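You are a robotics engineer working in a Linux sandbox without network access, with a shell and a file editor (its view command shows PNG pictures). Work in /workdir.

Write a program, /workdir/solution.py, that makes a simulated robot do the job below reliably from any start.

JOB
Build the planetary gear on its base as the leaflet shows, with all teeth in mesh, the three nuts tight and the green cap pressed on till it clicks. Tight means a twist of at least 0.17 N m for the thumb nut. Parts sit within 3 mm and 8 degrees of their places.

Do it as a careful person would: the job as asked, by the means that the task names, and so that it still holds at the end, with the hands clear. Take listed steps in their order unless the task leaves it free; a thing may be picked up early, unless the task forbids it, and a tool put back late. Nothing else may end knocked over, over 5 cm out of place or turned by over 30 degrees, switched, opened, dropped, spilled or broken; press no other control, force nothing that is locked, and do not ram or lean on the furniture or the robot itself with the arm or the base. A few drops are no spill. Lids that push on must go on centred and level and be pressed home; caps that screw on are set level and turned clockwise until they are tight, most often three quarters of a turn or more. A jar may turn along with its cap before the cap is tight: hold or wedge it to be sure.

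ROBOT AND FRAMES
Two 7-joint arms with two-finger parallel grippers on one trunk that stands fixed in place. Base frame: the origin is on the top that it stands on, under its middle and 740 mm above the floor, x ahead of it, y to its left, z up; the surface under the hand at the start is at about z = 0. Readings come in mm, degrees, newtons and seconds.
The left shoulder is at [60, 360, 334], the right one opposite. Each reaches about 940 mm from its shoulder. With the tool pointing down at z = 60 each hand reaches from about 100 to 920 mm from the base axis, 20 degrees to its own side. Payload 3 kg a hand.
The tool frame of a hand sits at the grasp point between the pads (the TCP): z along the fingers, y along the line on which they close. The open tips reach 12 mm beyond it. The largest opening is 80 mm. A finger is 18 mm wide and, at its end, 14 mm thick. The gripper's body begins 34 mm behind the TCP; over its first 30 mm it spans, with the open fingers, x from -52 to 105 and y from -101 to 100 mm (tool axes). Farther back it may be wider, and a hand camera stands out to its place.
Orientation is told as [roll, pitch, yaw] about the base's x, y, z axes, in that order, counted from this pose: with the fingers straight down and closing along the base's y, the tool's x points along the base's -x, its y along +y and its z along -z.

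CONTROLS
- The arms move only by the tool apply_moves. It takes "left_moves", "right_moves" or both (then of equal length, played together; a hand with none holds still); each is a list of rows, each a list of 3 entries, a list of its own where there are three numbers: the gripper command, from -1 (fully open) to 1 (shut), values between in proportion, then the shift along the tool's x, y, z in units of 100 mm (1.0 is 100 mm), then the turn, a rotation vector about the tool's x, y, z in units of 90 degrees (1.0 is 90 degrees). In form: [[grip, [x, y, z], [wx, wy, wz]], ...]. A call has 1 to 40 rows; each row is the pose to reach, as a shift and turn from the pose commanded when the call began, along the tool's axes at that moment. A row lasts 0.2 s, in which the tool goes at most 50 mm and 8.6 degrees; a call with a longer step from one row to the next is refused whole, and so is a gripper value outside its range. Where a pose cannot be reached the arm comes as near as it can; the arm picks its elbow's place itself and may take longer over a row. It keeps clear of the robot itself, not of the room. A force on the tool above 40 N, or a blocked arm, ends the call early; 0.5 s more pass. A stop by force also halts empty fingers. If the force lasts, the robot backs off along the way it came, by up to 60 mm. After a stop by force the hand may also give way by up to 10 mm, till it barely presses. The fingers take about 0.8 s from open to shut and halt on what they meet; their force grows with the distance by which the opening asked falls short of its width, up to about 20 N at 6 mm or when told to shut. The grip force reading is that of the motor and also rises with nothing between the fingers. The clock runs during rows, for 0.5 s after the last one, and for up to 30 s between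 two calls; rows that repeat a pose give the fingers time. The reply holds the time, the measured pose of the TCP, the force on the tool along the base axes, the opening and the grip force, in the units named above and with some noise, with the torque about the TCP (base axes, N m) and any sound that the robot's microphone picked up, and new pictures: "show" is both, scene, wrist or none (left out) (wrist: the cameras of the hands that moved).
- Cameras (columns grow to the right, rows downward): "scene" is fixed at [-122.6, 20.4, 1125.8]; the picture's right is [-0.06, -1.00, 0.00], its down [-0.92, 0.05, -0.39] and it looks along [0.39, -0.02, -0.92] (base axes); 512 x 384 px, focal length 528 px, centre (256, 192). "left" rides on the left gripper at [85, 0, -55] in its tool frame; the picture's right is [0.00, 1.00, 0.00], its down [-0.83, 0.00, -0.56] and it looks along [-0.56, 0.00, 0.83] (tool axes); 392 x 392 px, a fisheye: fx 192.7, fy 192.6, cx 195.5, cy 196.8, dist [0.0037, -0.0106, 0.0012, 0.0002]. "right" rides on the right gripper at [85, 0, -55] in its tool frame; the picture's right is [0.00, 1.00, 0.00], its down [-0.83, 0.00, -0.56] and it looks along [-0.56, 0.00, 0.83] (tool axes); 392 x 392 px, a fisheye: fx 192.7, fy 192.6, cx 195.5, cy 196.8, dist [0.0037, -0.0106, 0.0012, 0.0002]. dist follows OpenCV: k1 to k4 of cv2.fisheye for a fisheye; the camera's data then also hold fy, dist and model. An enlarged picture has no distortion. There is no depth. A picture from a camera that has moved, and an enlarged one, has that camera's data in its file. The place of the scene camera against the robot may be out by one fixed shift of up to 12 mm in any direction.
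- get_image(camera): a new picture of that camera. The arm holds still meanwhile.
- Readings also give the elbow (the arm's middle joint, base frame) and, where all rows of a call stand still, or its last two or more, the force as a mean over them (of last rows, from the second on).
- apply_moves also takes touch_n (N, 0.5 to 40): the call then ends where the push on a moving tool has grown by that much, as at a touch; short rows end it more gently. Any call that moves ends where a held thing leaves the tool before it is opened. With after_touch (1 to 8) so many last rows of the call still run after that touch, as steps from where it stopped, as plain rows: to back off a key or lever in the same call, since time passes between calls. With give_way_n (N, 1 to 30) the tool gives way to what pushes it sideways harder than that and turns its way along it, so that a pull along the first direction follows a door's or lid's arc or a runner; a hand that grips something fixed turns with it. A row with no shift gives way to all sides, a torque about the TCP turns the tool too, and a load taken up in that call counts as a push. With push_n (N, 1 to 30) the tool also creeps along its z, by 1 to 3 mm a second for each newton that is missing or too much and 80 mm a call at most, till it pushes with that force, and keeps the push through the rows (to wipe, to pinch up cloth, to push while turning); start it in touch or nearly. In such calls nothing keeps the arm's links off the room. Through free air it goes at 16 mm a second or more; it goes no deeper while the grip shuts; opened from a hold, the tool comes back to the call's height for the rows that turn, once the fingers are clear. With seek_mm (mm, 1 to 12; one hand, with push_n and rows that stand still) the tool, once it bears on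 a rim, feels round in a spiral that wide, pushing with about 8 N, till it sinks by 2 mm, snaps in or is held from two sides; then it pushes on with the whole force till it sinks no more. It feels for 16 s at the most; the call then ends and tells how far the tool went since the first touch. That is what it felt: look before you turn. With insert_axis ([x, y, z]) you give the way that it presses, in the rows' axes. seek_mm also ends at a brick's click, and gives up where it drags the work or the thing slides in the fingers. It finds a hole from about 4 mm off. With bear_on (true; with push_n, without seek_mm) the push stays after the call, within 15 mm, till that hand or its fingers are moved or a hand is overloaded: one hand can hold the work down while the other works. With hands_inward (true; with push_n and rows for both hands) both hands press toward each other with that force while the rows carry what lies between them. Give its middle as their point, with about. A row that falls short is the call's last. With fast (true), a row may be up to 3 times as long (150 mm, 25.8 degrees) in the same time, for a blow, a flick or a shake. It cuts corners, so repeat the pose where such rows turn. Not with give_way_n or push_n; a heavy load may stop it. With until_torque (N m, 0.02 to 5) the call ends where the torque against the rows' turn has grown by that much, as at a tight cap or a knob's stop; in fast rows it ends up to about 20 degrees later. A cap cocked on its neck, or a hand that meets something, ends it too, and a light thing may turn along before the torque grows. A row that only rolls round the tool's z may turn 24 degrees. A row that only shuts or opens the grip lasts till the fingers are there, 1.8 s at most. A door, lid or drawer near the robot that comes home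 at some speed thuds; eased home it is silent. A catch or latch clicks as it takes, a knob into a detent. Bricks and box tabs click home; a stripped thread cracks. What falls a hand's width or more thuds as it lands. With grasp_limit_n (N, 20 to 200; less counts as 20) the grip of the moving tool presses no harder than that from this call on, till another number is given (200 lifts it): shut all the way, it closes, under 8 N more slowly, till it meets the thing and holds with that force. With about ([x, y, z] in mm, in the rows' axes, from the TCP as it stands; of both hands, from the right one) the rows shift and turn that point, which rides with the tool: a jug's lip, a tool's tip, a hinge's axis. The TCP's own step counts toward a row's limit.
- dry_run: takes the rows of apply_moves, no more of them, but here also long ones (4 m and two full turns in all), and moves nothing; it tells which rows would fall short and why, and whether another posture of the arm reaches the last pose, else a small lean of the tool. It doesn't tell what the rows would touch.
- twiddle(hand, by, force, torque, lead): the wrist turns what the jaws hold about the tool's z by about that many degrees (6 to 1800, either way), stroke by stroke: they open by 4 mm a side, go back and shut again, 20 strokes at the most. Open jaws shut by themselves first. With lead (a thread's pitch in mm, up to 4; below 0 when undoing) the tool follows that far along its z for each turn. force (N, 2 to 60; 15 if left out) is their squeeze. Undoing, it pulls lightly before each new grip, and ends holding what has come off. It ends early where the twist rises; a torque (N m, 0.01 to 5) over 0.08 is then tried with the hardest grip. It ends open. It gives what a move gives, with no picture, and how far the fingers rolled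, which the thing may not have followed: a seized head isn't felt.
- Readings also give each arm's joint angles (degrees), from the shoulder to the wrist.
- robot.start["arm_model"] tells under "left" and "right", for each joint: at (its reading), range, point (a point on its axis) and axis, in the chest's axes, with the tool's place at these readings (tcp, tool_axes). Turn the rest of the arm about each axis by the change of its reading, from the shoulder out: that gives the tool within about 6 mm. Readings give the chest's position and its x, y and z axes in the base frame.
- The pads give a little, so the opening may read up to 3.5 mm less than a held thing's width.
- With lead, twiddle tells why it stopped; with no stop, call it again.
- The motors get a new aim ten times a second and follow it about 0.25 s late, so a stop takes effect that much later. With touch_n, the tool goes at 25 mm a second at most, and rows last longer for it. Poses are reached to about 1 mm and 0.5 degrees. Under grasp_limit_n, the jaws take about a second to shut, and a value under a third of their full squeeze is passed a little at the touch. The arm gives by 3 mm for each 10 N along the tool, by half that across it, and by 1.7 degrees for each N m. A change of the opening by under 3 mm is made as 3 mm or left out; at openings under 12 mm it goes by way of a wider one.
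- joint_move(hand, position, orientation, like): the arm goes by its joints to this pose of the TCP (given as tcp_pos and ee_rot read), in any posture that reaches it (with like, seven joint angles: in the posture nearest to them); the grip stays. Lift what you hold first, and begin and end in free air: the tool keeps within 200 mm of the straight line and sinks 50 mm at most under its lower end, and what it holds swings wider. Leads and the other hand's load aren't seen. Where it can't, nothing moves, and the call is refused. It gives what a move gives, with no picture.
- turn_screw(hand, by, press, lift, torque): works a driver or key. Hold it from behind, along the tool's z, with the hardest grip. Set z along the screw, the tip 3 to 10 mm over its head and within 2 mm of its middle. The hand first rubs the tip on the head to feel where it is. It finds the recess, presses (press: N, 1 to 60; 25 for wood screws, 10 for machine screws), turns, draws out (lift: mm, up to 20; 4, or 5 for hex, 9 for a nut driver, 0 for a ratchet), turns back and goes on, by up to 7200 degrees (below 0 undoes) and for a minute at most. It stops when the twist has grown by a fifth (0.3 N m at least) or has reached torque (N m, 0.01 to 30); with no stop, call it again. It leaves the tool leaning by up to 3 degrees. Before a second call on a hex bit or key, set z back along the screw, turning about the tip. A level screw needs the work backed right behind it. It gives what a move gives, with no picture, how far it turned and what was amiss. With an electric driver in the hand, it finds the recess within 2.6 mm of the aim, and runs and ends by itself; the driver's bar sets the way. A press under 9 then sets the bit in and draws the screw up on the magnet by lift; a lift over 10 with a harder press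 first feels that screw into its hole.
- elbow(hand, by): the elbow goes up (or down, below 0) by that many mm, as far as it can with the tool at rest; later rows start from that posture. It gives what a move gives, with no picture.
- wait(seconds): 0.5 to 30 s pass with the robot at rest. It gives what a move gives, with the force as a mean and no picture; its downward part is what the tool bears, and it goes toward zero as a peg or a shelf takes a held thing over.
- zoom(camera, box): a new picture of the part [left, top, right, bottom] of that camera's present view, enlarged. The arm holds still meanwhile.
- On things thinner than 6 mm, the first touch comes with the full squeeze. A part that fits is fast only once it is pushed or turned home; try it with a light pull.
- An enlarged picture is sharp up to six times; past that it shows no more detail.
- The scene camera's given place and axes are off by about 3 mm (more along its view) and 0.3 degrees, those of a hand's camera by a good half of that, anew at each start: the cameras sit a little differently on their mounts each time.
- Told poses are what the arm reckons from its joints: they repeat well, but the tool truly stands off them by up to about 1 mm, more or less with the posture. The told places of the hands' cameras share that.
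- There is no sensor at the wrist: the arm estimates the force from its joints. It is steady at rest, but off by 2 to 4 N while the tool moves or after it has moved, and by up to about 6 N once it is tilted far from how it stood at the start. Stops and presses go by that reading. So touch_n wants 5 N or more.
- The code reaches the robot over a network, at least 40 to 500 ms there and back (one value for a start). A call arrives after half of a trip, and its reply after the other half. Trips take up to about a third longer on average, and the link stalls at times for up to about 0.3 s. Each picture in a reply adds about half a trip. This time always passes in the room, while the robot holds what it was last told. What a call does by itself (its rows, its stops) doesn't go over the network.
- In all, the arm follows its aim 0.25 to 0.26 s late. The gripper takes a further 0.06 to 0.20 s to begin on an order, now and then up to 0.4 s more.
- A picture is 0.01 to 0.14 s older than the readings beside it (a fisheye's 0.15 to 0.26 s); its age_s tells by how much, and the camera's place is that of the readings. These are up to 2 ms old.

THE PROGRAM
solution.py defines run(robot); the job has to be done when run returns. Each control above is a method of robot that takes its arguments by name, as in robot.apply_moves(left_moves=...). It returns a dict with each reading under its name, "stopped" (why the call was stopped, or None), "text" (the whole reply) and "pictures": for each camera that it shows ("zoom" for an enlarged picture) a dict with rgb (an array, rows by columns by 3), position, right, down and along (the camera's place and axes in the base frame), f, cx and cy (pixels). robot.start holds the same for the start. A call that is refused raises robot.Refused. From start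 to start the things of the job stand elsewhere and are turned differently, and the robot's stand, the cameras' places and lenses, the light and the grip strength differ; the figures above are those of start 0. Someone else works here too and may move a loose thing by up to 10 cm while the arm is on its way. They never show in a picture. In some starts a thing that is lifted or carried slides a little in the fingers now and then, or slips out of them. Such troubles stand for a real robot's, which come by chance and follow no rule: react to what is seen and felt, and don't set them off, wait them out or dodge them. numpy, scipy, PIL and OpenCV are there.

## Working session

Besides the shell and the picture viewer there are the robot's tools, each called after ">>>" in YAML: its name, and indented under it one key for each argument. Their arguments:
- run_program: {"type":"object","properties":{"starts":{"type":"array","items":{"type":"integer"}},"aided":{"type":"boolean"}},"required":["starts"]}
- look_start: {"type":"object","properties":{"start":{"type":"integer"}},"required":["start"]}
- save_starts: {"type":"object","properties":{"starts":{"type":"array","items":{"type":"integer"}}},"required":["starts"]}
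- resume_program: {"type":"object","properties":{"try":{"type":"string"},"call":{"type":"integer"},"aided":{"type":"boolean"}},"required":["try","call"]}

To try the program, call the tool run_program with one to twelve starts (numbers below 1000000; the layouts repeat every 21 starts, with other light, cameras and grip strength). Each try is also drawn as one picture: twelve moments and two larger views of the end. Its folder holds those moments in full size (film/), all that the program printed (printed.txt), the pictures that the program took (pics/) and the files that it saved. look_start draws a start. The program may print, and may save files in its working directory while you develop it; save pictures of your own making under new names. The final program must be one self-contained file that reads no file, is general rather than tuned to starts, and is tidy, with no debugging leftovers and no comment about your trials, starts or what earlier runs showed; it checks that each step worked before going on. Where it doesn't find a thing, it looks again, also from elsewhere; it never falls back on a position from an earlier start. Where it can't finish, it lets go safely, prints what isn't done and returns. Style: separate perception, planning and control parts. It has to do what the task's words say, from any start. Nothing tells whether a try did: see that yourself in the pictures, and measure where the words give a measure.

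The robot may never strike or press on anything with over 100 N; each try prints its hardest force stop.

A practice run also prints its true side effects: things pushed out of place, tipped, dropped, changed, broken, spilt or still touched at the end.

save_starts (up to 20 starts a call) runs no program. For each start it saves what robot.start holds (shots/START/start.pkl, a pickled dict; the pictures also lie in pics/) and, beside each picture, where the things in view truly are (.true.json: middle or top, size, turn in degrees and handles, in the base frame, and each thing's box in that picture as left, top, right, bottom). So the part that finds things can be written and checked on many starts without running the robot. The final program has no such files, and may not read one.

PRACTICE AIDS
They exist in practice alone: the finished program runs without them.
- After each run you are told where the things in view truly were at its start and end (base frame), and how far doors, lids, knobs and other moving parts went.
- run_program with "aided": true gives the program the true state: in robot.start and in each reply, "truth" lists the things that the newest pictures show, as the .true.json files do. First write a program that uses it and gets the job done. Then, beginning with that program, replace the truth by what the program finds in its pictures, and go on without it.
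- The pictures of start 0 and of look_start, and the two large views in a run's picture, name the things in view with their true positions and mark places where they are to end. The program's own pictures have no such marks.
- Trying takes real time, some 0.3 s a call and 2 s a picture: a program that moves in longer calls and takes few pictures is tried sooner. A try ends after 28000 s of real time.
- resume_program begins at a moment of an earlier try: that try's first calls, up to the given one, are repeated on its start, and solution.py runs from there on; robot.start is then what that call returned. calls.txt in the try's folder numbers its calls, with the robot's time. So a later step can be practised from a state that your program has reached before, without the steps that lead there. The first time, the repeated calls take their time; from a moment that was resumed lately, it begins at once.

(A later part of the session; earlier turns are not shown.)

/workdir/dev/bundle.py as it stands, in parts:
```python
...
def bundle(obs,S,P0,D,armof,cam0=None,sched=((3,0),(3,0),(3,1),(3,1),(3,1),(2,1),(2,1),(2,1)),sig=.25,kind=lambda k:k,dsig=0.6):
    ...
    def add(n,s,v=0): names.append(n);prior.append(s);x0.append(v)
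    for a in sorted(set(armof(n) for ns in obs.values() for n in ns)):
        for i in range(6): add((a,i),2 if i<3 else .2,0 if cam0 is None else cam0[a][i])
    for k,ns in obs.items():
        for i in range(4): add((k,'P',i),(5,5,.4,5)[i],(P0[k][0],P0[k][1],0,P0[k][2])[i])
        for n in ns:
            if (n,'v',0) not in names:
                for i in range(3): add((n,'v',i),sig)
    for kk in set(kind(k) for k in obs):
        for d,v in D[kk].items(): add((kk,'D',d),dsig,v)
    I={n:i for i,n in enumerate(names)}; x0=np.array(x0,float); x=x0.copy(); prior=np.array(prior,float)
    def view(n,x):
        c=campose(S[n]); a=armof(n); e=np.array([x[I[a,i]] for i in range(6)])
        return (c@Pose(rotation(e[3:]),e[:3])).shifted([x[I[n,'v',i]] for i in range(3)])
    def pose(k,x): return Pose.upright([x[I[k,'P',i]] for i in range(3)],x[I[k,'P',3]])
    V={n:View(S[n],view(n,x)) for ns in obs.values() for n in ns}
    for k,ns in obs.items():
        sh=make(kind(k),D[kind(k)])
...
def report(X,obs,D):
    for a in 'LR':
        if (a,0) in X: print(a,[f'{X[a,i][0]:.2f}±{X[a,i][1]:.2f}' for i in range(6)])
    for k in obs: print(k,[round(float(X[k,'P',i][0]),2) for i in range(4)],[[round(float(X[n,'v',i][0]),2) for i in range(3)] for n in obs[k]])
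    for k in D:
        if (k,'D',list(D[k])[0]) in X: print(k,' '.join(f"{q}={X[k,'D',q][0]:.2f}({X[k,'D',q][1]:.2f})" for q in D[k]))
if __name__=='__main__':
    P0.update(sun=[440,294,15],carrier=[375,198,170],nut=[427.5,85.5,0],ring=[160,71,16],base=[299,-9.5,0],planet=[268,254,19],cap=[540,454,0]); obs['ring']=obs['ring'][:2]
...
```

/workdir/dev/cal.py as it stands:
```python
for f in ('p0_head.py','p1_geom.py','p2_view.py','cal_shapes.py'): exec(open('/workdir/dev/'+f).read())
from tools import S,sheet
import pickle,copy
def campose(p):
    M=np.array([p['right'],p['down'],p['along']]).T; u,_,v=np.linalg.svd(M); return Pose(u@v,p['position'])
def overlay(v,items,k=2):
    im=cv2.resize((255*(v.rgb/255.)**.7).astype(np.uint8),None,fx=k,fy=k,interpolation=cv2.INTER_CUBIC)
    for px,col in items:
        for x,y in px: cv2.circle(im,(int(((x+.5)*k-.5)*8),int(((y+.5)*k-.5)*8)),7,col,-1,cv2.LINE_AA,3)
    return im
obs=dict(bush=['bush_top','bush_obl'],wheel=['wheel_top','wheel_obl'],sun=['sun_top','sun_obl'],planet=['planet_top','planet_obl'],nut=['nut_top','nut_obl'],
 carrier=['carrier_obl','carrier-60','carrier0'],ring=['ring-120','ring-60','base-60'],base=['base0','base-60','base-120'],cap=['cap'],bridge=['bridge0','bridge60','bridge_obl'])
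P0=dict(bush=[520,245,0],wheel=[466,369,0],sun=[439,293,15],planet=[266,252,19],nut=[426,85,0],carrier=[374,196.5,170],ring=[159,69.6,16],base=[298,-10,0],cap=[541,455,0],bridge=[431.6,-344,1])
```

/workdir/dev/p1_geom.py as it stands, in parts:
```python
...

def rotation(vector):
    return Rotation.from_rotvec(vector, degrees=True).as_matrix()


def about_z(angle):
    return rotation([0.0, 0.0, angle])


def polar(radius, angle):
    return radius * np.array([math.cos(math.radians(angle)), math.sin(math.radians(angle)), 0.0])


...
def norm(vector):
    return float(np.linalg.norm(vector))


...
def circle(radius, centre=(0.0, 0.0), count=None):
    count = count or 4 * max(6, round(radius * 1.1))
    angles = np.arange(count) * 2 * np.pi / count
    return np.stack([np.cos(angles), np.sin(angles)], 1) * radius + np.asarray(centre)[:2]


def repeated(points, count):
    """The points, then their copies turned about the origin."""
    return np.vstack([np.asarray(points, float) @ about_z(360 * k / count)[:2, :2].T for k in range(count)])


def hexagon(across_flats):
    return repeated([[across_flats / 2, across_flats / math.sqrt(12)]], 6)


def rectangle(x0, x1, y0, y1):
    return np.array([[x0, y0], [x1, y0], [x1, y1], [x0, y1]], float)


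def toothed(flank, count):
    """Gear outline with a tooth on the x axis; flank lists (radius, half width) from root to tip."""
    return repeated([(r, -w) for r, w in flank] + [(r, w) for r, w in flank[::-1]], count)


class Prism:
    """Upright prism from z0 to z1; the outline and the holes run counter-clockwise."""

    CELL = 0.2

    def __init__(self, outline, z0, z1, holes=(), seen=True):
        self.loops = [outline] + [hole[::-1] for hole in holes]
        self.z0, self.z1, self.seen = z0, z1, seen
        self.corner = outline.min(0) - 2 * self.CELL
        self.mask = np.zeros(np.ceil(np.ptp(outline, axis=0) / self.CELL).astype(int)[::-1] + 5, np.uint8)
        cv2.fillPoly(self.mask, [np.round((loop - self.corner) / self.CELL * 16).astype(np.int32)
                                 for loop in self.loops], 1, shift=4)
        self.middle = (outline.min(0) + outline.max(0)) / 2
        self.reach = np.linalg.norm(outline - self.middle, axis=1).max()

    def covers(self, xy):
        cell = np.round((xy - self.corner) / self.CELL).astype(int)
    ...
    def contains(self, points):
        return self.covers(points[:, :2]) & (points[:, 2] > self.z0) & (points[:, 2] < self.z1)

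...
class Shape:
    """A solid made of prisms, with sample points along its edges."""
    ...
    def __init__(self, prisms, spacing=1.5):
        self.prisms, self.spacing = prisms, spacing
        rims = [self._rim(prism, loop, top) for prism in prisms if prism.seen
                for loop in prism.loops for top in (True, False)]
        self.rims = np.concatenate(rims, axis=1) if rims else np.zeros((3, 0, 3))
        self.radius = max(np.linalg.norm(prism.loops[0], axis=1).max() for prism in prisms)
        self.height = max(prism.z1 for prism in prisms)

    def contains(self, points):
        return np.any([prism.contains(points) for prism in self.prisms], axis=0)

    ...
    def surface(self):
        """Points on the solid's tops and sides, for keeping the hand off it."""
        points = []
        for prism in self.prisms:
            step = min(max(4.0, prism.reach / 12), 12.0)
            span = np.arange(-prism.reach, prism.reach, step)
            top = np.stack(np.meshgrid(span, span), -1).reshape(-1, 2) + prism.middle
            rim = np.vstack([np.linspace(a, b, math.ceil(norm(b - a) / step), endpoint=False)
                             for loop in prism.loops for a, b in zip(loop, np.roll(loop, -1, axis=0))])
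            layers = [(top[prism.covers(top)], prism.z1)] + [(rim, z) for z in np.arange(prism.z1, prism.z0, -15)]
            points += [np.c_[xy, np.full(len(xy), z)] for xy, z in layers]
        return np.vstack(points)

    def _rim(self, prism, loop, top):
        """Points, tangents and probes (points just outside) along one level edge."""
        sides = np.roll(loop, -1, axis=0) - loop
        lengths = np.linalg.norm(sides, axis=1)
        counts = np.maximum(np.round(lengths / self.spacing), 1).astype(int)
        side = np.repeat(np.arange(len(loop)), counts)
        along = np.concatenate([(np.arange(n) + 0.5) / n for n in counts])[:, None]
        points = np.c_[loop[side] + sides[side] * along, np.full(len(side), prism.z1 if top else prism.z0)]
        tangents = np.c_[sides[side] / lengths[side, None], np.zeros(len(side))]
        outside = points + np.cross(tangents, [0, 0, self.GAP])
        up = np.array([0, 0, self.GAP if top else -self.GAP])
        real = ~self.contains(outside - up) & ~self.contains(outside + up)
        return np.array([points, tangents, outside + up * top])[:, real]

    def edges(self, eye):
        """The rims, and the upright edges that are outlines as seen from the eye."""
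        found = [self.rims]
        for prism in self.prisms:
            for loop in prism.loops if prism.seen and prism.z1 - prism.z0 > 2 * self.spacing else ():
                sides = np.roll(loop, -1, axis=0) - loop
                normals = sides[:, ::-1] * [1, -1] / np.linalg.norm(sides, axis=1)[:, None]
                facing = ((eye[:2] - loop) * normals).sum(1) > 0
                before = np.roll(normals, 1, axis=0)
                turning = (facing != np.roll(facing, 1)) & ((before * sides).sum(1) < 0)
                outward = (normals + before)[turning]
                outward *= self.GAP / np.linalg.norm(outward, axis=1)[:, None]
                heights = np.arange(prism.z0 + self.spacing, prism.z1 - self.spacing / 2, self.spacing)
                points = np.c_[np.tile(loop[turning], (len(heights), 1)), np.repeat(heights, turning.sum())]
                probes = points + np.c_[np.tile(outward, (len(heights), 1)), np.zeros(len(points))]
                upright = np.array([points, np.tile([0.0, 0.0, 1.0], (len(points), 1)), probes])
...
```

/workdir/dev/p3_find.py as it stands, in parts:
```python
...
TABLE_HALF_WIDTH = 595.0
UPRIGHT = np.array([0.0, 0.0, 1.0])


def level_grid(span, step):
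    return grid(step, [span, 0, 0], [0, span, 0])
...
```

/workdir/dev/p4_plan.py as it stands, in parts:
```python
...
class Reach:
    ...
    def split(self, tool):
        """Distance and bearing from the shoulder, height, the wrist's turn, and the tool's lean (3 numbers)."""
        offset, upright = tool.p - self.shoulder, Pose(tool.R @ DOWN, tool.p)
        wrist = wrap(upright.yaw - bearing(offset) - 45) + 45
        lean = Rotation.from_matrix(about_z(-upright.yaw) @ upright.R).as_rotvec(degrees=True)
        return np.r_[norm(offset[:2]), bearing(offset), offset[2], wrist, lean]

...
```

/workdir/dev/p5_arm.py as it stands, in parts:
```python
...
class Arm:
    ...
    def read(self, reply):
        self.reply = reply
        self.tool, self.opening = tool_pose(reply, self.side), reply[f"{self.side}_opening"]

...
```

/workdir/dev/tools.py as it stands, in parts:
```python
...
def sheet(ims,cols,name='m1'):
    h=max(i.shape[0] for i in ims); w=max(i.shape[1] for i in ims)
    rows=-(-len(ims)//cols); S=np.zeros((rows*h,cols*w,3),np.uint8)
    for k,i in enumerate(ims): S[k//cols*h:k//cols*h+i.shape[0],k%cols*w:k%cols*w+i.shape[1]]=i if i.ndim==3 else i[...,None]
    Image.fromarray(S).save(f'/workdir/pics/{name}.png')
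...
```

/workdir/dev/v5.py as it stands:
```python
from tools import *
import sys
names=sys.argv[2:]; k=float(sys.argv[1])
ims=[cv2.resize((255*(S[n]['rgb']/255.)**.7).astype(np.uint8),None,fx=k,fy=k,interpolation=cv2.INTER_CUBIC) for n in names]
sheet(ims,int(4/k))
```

```bash
cd /workdir/dev; cp -r . ../dev_bak1; python3 - <<'E'
s=open('p1_geom.py').read()
s=s.replace('''    """Upright prism from z0 to z1; the outline and the holes run counter-clockwise."""

    CELL = 0.2

    def __init__(self, outline, z0, z1, holes=(), seen=True):
        self.loops = [outline] + [hole[::-1] for hole in holes]
        self.z0, self.z1, self.seen = z0, z1, seen
''','''    """Upright prism from z0 to z1 with bevelled rims; the outline and the holes run counter-clockwise."""

    CELL = 0.2

    def __init__(self, outline, z0, z1, holes=(), bevel=0.0, seen=True):
        self.loops = [outline] + [hole[::-1] for hole in holes]
        self.z0, self.z1, self.bevel, self.seen = z0, z1, bevel, seen
''')
s=s.replace("else np.zeros((3, 0, 3))","else np.zeros((5, 0, 3))")
a=s.index("    def _rim(self"); b=s.index("        for prism in self.prisms:\n            for loop in prism.loops if prism.seen")
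s=s[:a]+'''    def _rim(self, prism, loop, top):
        """Along one level edge: points, tangents, probes (points just outside), and the bevel's
        depth along the normals of the wall and of the flat."""
        sides = np.roll(loop, -1, axis=0) - loop
        lengths = np.linalg.norm(sides, axis=1)
        counts = np.maximum(np.round(lengths / self.spacing), 1).astype(int)
        side = np.repeat(np.arange(len(loop)), counts)
        along = np.concatenate([(np.arange(n) + 0.5) / n for n in counts])[:, None]
        points = np.c_[loop[side] + sides[side] * along, np.full(len(side), prism.z1 if top else prism.z0)]
        tangents = np.c_[sides[side] / lengths[side, None], np.zeros(len(side))]
        wall, flat = np.cross(tangents, UPRIGHT), np.tile(UPRIGHT if top else -UPRIGHT, (len(side), 1))
        beside, across, beyond = (self.contains(points + self.GAP * step) for step in (wall - flat, wall + flat, flat - wall))
        real = ~beside & (across == beyond) & ~(across & top)
        bevel = prism.bevel * ~across[:, None]
        return np.array([points, tangents, points + self.GAP * (wall + UPRIGHT), bevel * wall, bevel * flat])[:, real]

    def _rims_from(self, eye):
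        """A bevelled rim shows as the bevel's outer edge; where it faces the eye it is vague, and counts less."""
        points, tangents, probes, wall, flat = self.rims
        sees_wall, sees_flat, sees_bevel = (((eye - points) * normal).sum(1) > 0 for normal in (wall, flat, wall + flat))
        vague = sees_wall & sees_flat
        share = np.where(vague, 0.5, sees_flat == sees_bevel)[:, None]
        rims = np.array([points - share * flat - (1 - share) * wall, tangents, probes])
        return rims[:, ~vague | (np.arange(len(vague)) % 3 == 0)]

    def edges(self, eye):
        """The rims, and the upright edges that are outlines as seen from the eye."""
        found = [self._rims_from(eye)]
'''+s[b:]
s=s.replace('''def rotation(vector):''','''UPRIGHT = np.array([0.0, 0.0, 1.0])


def rotation(vector):''',1)
open('p1_geom.py','w').write(s)
s=open('p3_find.py').read()
s=s.replace("UPRIGHT = np.array([0.0, 0.0, 1.0])\n","")
open('p3_find.py','w').write(s)
E
cat > cal_shapes.py <<'E'
D=dict(
 bush=dict(ro=14,ri=7.8,z1=9,b=.6),
 carrier=dict(hub=14,hex=15.6,w=8,L=45,rc=6,t=5,pin=4,pz=22,pr=36,pb=1.5),
 planet=dict(r0=14.4,w0=2,r1=17.4,w1=2.3,r2=20.4,w2=.95,t=9.8,z0=1.2,T=11,hub=9,hz=18,bore=4.3,b=.6),
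 sun=dict(r0=14.4,w0=2,r1=17.4,w1=2.3,r2=20.4,w2=.95,t=9.8,z0=1.2,T=11,hub=12,hz=20,hex=15,xz=25,b=.6,xb=.4),
 ring=dict(ro=66.1,r0=57.1,w0=1.8,r2=52,w2=3.4,z0=14.5,z1=25,br=74,bo=9.5,bi=3.5,b=.4,tz=24),
 bridge=dict(br=74,bo=9.5,bi=3.5,z0=10.6,z1=15.5,w=8,ro=22,ri=14.2,b=.4),
 wheel=dict(ro=25.9,z0=16.2,z1=28,sh=13.7,ri=7.7,b=.5),
 nut=dict(ro=12.3,z0=3.5,z1=13,sh=7.5,ri=3.6,b=.5),
 cap=dict(ro=11,z0=8,z1=16,sh=7.3,b=.8),
 base=dict(h=90,xa=-80,xb=98,t=12,stub=7.5,sz=26,sb=1.2,pr=74,post=3,pz=88,pb=.8,b=.5,sr=5.2,sx0=-68,sx1=86,sy=78,sh=14.5),
)
def gear(g):
    return [Prism(circle(g.r0,count=48),0,g.T),Prism(toothed([(13.5,g.w0),(g.r1,g.w1),(g.r2,g.w2)],12),g.z0,g.t),Prism(toothed([(13.5,1.2),(19.9,.3)],12),.2,g.T-.2,seen=False)]
def make(k,d):
    g=type('g',(),d)
    if k=='bush': return Shape([Prism(circle(g.ro,count=60),0,g.z1,[circle(g.ri,count=36)],g.b)])
    if k=='carrier':
        arc=[(g.L-g.rc+g.rc*math.sin(a),-g.w+g.rc-g.rc*math.cos(a)) for a in np.linspace(0,np.pi/2,5)]
        x0=math.sqrt(g.hub**2-g.w**2); a0=math.degrees(math.asin(g.w/g.hub))
        arm=[(x0,-g.w)]+arc+[(x,-y) for x,y in arc[::-1]]+[polar(g.hub,a)[:2] for a in np.linspace(a0,120-a0,6)[:-1]]
        return Shape([Prism(repeated(arm,3),0,g.t,[hexagon(g.hex)])]+[Prism(circle(g.pin,polar(g.pr,a),24),g.t,g.pz,bevel=g.pb) for a in (0,120,240)])
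    if k=='planet': return Shape(gear(g)+[Prism(circle(g.hub,count=40),g.T,g.hz,[circle(g.bore,count=24)],g.b)])
    if k=='sun': return Shape(gear(g)+[Prism(circle(g.hub,count=48),g.T,g.hz,bevel=g.b),Prism(hexagon(g.hex),g.hz,g.xz,bevel=g.xb)])
    if k=='ring':
        return Shape([Prism(circle(g.ro,count=144),g.z0,g.z1,[circle(g.r0,count=144)]),Prism(circle(60,count=72),g.z0+1,g.tz,[toothed([(g.r2,g.w2),(g.r0+.9,g.w0)],36)@about_z(5)[:2,:2].T])]+[Prism(circle(g.bo,polar(g.br,a),32),0,g.z1,[circle(g.bi,polar(g.br,a),24)],g.b) for a in (0,120,240)],2.5)
    if k=='bridge':
        return Shape([Prism(circle(g.ro,count=60),g.z0,g.z1,[circle(g.ri,count=48)])]+[Prism(rectangle(17,g.br-6,-g.w,g.w)@about_z(a)[:2,:2].T,g.z0,g.z1) for a in (0,120,240)]+[Prism(circle(g.bo,polar(g.br,a),32),0,g.z1,[circle(g.bi,polar(g.br,a),24)],g.b) for a in (0,120,240)],2)
    if k=='wheel': return Shape([Prism(circle(g.ro,count=96),g.z0,g.z1,[circle(g.ri,count=36)],g.b),Prism(circle(g.sh,count=48),0,g.z0)])
    if k=='nut': return Shape([Prism(circle(g.ro,count=56),g.z0,g.z1,[circle(g.ri,count=24)],g.b),Prism(circle(g.sh,count=32),0,g.z0,[circle(g.ri,count=24)])])
    if k=='cap': return Shape([Prism(circle(g.ro,count=48),g.z0,g.z1,bevel=g.b),Prism(circle(g.sh,count=36),0,g.z0)])
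    if k=='base':
        return Shape([Prism(rectangle(g.xa,g.xb,-g.h,g.h),0,g.t,bevel=g.b),Prism(circle(g.stub,count=32),g.t,g.sz,bevel=g.sb)]+[Prism(circle(g.post,polar(g.pr,a),24),g.t,g.pz,bevel=g.pb) for a in (0,120,240)]+[Prism(circle(g.sr,(x,y),16),g.t,g.sh) for x in (g.sx0,g.sx1) for y in (-g.sy,g.sy)],2.5)
E
sed -i 's/Prism(circle(7.8)\]/XX/' p1b_parts.py
python3 v5.py 2 base0 base-60 ring-60 bridge0; time python3 bundle.py
```

```text
L ['-2.47±0.24', '-0.10±0.21', '0.48±0.26', '0.20±0.03', '-0.04±0.05', '-0.26±0.06']
R ['0.05±0.48', '0.30±0.43', '-1.76±0.73', '0.15±0.09', '0.07±0.13', '0.02±0.17']
bush [521.19, 244.81, 0.09, -0.46] [[0.15, 0.02, -0.2], [-0.15, -0.02, 0.17]]
wheel [466.96, 369.21, -0.34, -0.25] [[-0.08, -0.03, -0.16], [0.07, 0.02, 0.29]]
sun [439.97, 291.98, 0.05, 15.17] [[0.0, 0.33, 0.12], [-0.0, -0.32, -0.14]]
planet [268.4, 251.57, -0.52, 19.21] [[-0.23, -0.43, -0.06], [0.23, 0.43, 0.26]]
nut [426.89, 83.71, 0.13, -2.96] [[0.03, -0.03, -0.13], [-0.03, 0.03, 0.08]]
carrier [374.22, 196.68, -0.09, 169.79] [[-0.06, 0.25, 0.17], [0.07, -0.27, -0.01], [-0.01, 0.02, -0.13]]
ring [158.99, 68.63, 0.17, 16.39] [[-0.03, 0.19, -0.23], [0.03, -0.18, 0.17]]
base [296.99, -11.21, 0.59, 0.35] [[-0.15, -0.04, 0.07], [0.05, -0.15, 0.02], [0.11, 0.2, -0.32]]
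cap [540.14, 452.65, -0.08, 0.64] [[-0.0, 0.0, 0.03]]
bridge [430.56, -344.26, -0.07, 1.32] [[-0.43, -0.17, -0.37], [0.11, 0.12, 0.18], [0.33, 0.05, 0.22]]
bush ro=14.05(0.04) ri=7.80(0.02) z1=8.21(0.08) b=0.07(0.05)
carrier hub=14.12(0.06) hex=15.53(0.10) w=8.03(0.03) L=45.13(0.14) rc=6.02(0.16) t=5.31(0.08) pin=4.01(0.03) pz=22.28(0.16) pr=36.07(0.10) pb=1.91(0.18)
planet r0=14.63(0.05) w0=1.98(0.06) r1=17.65(0.10) w1=2.32(0.03) r2=20.53(0.07) w2=1.01(0.04) t=8.81(0.14) z0=1.23(0.15) T=10.02(0.14) hub=9.07(0.04) hz=17.54(0.15) bore=4.35(0.04) b=0.03(0.09)
sun r0=14.45(0.05) w0=1.99(0.07) r1=17.39(0.11) w1=2.29(0.03) r2=20.09(0.07) w2=1.13(0.05) t=9.36(0.24) z0=1.75(0.25) T=10.52(0.24) hub=11.95(0.04) hz=19.96(0.24) hex=15.03(0.06) xz=25.13(0.24) b=1.05(0.11) xb=0.48(0.12)
ring ro=66.07(0.16) r0=57.20(0.14) w0=1.25(0.17) r2=52.04(0.14) w2=3.13(0.10) z0=15.16(0.27) z1=25.03(0.26) br=74.02(0.18) bo=9.48(0.08) bi=3.64(0.11) b=0.55(0.20) tz=23.77(0.26)
bridge br=73.95(0.26) bo=9.46(0.07) bi=3.59(0.07) z0=10.47(0.23) z1=14.92(0.23) w=8.12(0.04) ro=22.05(0.09) ri=14.21(0.07) b=-0.04(0.15)
wheel ro=25.73(0.07) z0=16.24(0.27) z1=27.83(0.27) sh=13.81(0.23) ri=7.86(0.04) b=-0.13(0.11)
nut ro=12.29(0.04) z0=3.73(0.17) z1=13.73(0.15) sh=7.50(0.60) ri=3.46(0.02) b=0.98(0.05)
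cap ro=10.80(0.06) z0=8.01(0.21) z1=14.91(0.16) sh=7.27(0.10) b=0.11(0.11)
base h=90.22(0.18) xa=-80.10(0.20) xb=98.04(0.18) t=12.06(0.31) stub=7.28(0.14) sz=26.46(0.39) sb=0.87(0.42) pr=74.31(0.13) post=2.77(0.04) pz=88.23(0.35) pb=1.14(0.32) b=0.61(0.24) sr=4.96(0.10) sx0=-68.18(0.28) sx1=86.15(0.21) sy=78.31(0.18) sh=14.55(0.34)
real	0m9.870s
user	0m15.371s
sys	0m0.224s
```

```bash
cd /workdir/dev; cat > b3.py <<'E'
src=open('bundle.py').read().split("if __name__")[0]; exec(src)
import sys
P0.update(sun=[440,294,15],carrier=[375,198,170],nut=[427.5,85.5,0],ring=[160,71,16],base=[299,-9.5,0],planet=[268,254,19],cap=[540,454,0]); obs['ring']=obs['ring'][:2]
X,V,out=bundle(obs,S,P0,D,lambda n:'R' if n.startswith('bridge') else 'L',sched=((3,0),(3,0),(2,0),(2,0),(1.5,0),(1.5,0)))
report(X,obs,{})
pickle.dump({k:(V[k[1]].rgb,v) for k,v in out.items()},open('/tmp/out.pkl','wb'))
E
cat > b4.py <<'E'
from tools import *
import sys
O=pickle.load(open('/tmp/out.pkl','rb')); ims=[]
for (k,n),(rgb,(u,nr,off,st)) in O.items():
    if n in sys.argv[1:]:
        lo=u.min(0)-10; s=(u.max(0)+10-lo).max(); kk=780/s
        im=cv2.warpAffine((255*(rgb/255.)**.7).astype(np.uint8),np.array([[kk,0,-lo[0]*kk],[0,kk,-lo[1]*kk]]),(780,780),flags=cv2.INTER_CUBIC)
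        for p,n_,o in zip(u,nr,off):
            a=((p-lo)*kk*8).astype(int); b=((p+n_*o-lo)*kk*8).astype(int)
            cv2.line(im,tuple(map(int,a)),tuple(map(int,b)),(0,0,255),1,cv2.LINE_AA,3); cv2.circle(im,tuple(map(int,a)),10,(0,255,0),-1,cv2.LINE_AA,3)
        ims.append(im)
sheet(ims,2)
E
python3 b3.py; python3 b4.py bush_top bush_obl planet_top planet_obl
```

```text
L ['-2.49±0.24', '0.24±0.19', '0.50±0.15', '0.25±0.03', '-0.02±0.05', '-0.26±0.06']
R ['0.12±0.47', '0.75±0.41', '-2.08±0.39', '0.22±0.09', '0.04±0.13', '-0.00±0.17']
bush [521.1, 244.7, 0.32, -0.78] [[-0.02, -0.26, -0.27], [0.02, 0.26, 0.14]]
wheel [466.85, 369.22, -0.13, 0.9] [[-0.33, -0.17, 0.09], [0.33, 0.17, -0.04]]
sun [440.31, 292.01, -0.32, 15.21] [[0.15, 0.35, 0.04], [-0.15, -0.34, 0.09]]
planet [268.21, 251.58, -0.32, 19.23] [[-0.58, -0.42, -0.3], [0.58, 0.43, 0.42]]
nut [427.53, 84.1, 0.13, 2.39] [[0.51, 0.28, -0.42], [-0.51, -0.28, 0.37]]
carrier [374.17, 196.71, 0.43, 169.82] [[0.0, 0.21, 0.11], [0.01, -0.2, -0.14], [-0.01, -0.01, -0.14]]
ring [159.0, 68.44, 0.21, 16.37] [[0.05, 0.26, -0.21], [-0.05, -0.25, 0.13]]
base [296.95, -11.22, 0.78, 0.36] [[-0.14, 0.06, 0.04], [0.05, -0.14, -0.03], [0.09, 0.09, -0.31]]
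cap [541.46, 452.67, -1.07, -0.82] [[-0.0, 0.0, 0.42]]
bridge [430.63, -344.31, -0.09, 1.31] [[-0.39, -0.16, -0.31], [0.1, 0.12, 0.12], [0.3, 0.05, 0.22]]
```

View /workdir/pics/m1.png

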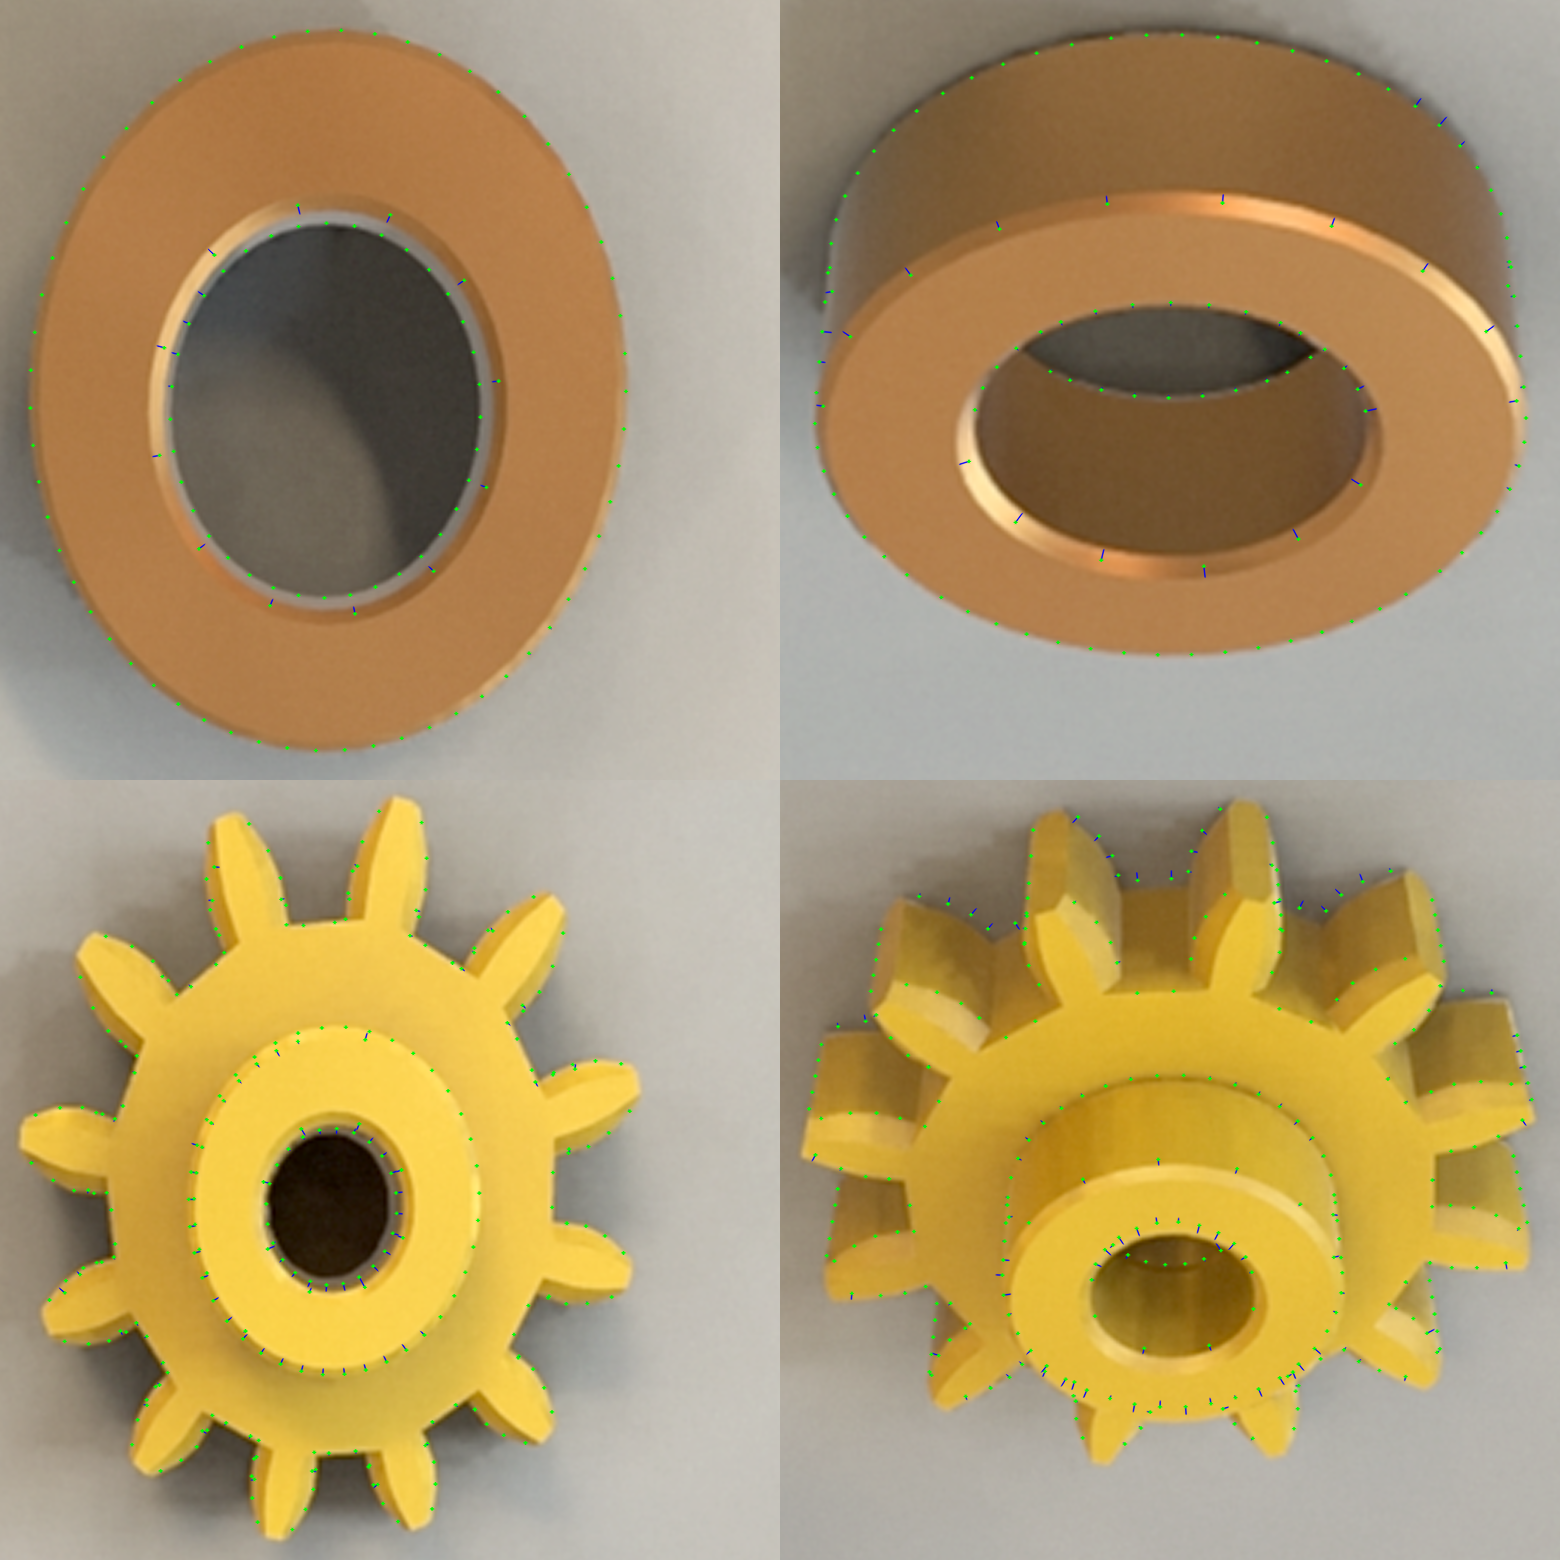

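```bash
cd /workdir/dev; python3 - <<'E'
s=open('cal_shapes.py').read()
s=s.replace("t=9.8,z0=1.2,T=11","t=8.8,z0=1.2,T=10").replace("pb=1.5","pb=2").replace("z1=15.5,w=8","z1=15,w=8").replace("z0=10.6","z0=10")
open('cal_shapes.py','w').write(s)
s=open('bundle.py').read()
s=s.replace("add((kk,'D',d),dsig,v)","add((kk,'D',d),.03 if d in('b','xb') else dsig,v)")
open('bundle.py','w').write(s)
E
sed -i 's/(np.arange(len(vague)) % 3 == 0)/(np.arange(len(vague)) % 4 == 0)/' p1_geom.py
sed -i 's/sched=((3,0),(3,0),(2,0),(2,0),(1.5,0),(1.5,0))/sched=((3,0),(3,0),(2,0),(2,1),(1.5,1),(1.5,1),(1.5,1),(1.5,1))/; s/report(X,obs,{})/report(X,obs,D)/' b3.py; python3 b3.py; python3 b4.py ring-60 bridge0 sun_obl nut_obl
```

```text
L ['-2.39±0.24', '-0.26±0.21', '0.47±0.23', '0.16±0.03', '-0.06±0.05', '-0.27±0.06']
R ['0.13±0.49', '0.50±0.43', '-1.76±0.74', '0.22±0.09', '0.02±0.13', '-0.02±0.17']
bush [521.09, 244.69, -0.17, -1.01] [[0.09, -0.07, -0.15], [-0.09, 0.07, 0.22]]
wheel [466.83, 369.2, -0.39, 1.02] [[-0.13, -0.07, 0.02], [0.12, 0.07, 0.14]]
sun [440.06, 292.01, 0.33, 15.18] [[0.13, 0.34, 0.1], [-0.13, -0.33, -0.23]]
planet [268.34, 251.59, -0.45, 19.22] [[-0.25, -0.42, 0.0], [0.25, 0.43, 0.17]]
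nut [426.85, 83.72, 0.17, 2.21] [[0.05, -0.04, -0.14], [-0.05, 0.04, 0.08]]
carrier [374.2, 196.72, -0.08, 169.8] [[-0.05, 0.24, 0.14], [0.06, -0.25, 0.02], [-0.01, 0.02, -0.13]]
ring [159.01, 68.63, 0.18, 16.4] [[-0.03, 0.18, -0.25], [0.03, -0.17, 0.18]]
base [296.97, -11.27, 0.48, 0.34] [[-0.13, -0.05, 0.0], [0.02, -0.11, 0.05], [0.12, 0.16, -0.24]]
cap [539.75, 452.68, -0.05, -0.84] [[0.0, 0.0, 0.02]]
bridge [430.64, -344.34, -0.07, 1.33] [[-0.4, -0.14, -0.32], [0.1, 0.11, 0.12], [0.3, 0.03, 0.23]]
bush ro=14.03(0.04) ri=7.78(0.02) z1=9.15(0.07) b=0.59(0.03)
carrier hub=14.11(0.06) hex=15.49(0.11) w=8.04(0.03) L=45.15(0.13) rc=6.04(0.17) t=5.23(0.08) pin=4.01(0.03) pz=22.23(0.17) pr=36.07(0.10) pb=1.94(0.19)
planet r0=14.64(0.05) w0=1.97(0.07) r1=17.67(0.10) w1=2.32(0.03) r2=20.52(0.07) w2=1.01(0.04) t=8.66(0.14) z0=1.10(0.15) T=9.86(0.14) hub=9.10(0.04) hz=17.91(0.15) bore=4.35(0.05) b=0.60(0.03)
sun r0=14.47(0.05) w0=2.01(0.07) r1=17.47(0.11) w1=2.29(0.03) r2=20.15(0.07) w2=1.11(0.06) t=8.74(0.12) z0=1.19(0.13) T=9.90(0.13) hub=11.95(0.04) hz=19.34(0.13) hex=15.04(0.06) xz=24.52(0.13) b=0.61(0.03) xb=0.40(0.03)
ring ro=66.08(0.14) r0=57.21(0.13) w0=1.28(0.19) r2=52.04(0.14) w2=3.14(0.11) z0=15.13(0.28) z1=24.99(0.26) br=74.02(0.17) bo=9.44(0.08) bi=3.68(0.10) b=0.40(0.03) tz=23.72(0.27)
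bridge br=73.96(0.27) bo=9.56(0.07) bi=3.51(0.06) z0=10.35(0.24) z1=15.00(0.23) w=8.10(0.04) ro=22.04(0.10) ri=14.24(0.08) b=0.39(0.03)
wheel ro=25.84(0.07) z0=15.76(0.24) z1=28.17(0.24) sh=13.78(0.21) ri=7.67(0.06) b=0.49(0.03)
nut ro=12.25(0.03) z0=4.03(0.17) z1=13.32(0.17) sh=7.50(0.60) ri=3.45(0.02) b=0.52(0.03)
cap ro=10.74(0.06) z0=7.72(0.19) z1=15.73(0.14) sh=6.93(0.10) b=0.80(0.03)
base h=90.18(0.13) xa=-80.40(0.18) xb=98.00(0.03) t=12.16(0.29) stub=7.31(0.15) sz=26.45(0.42) sb=0.88(0.45) pr=74.26(0.10) post=2.81(0.04) pz=88.09(0.40) pb=0.87(0.39) b=0.50(0.03) sr=5.14(0.11) sx0=-68.06(0.32) sx1=86.03(0.18) sy=78.17(0.18) sh=14.85(0.34)
```

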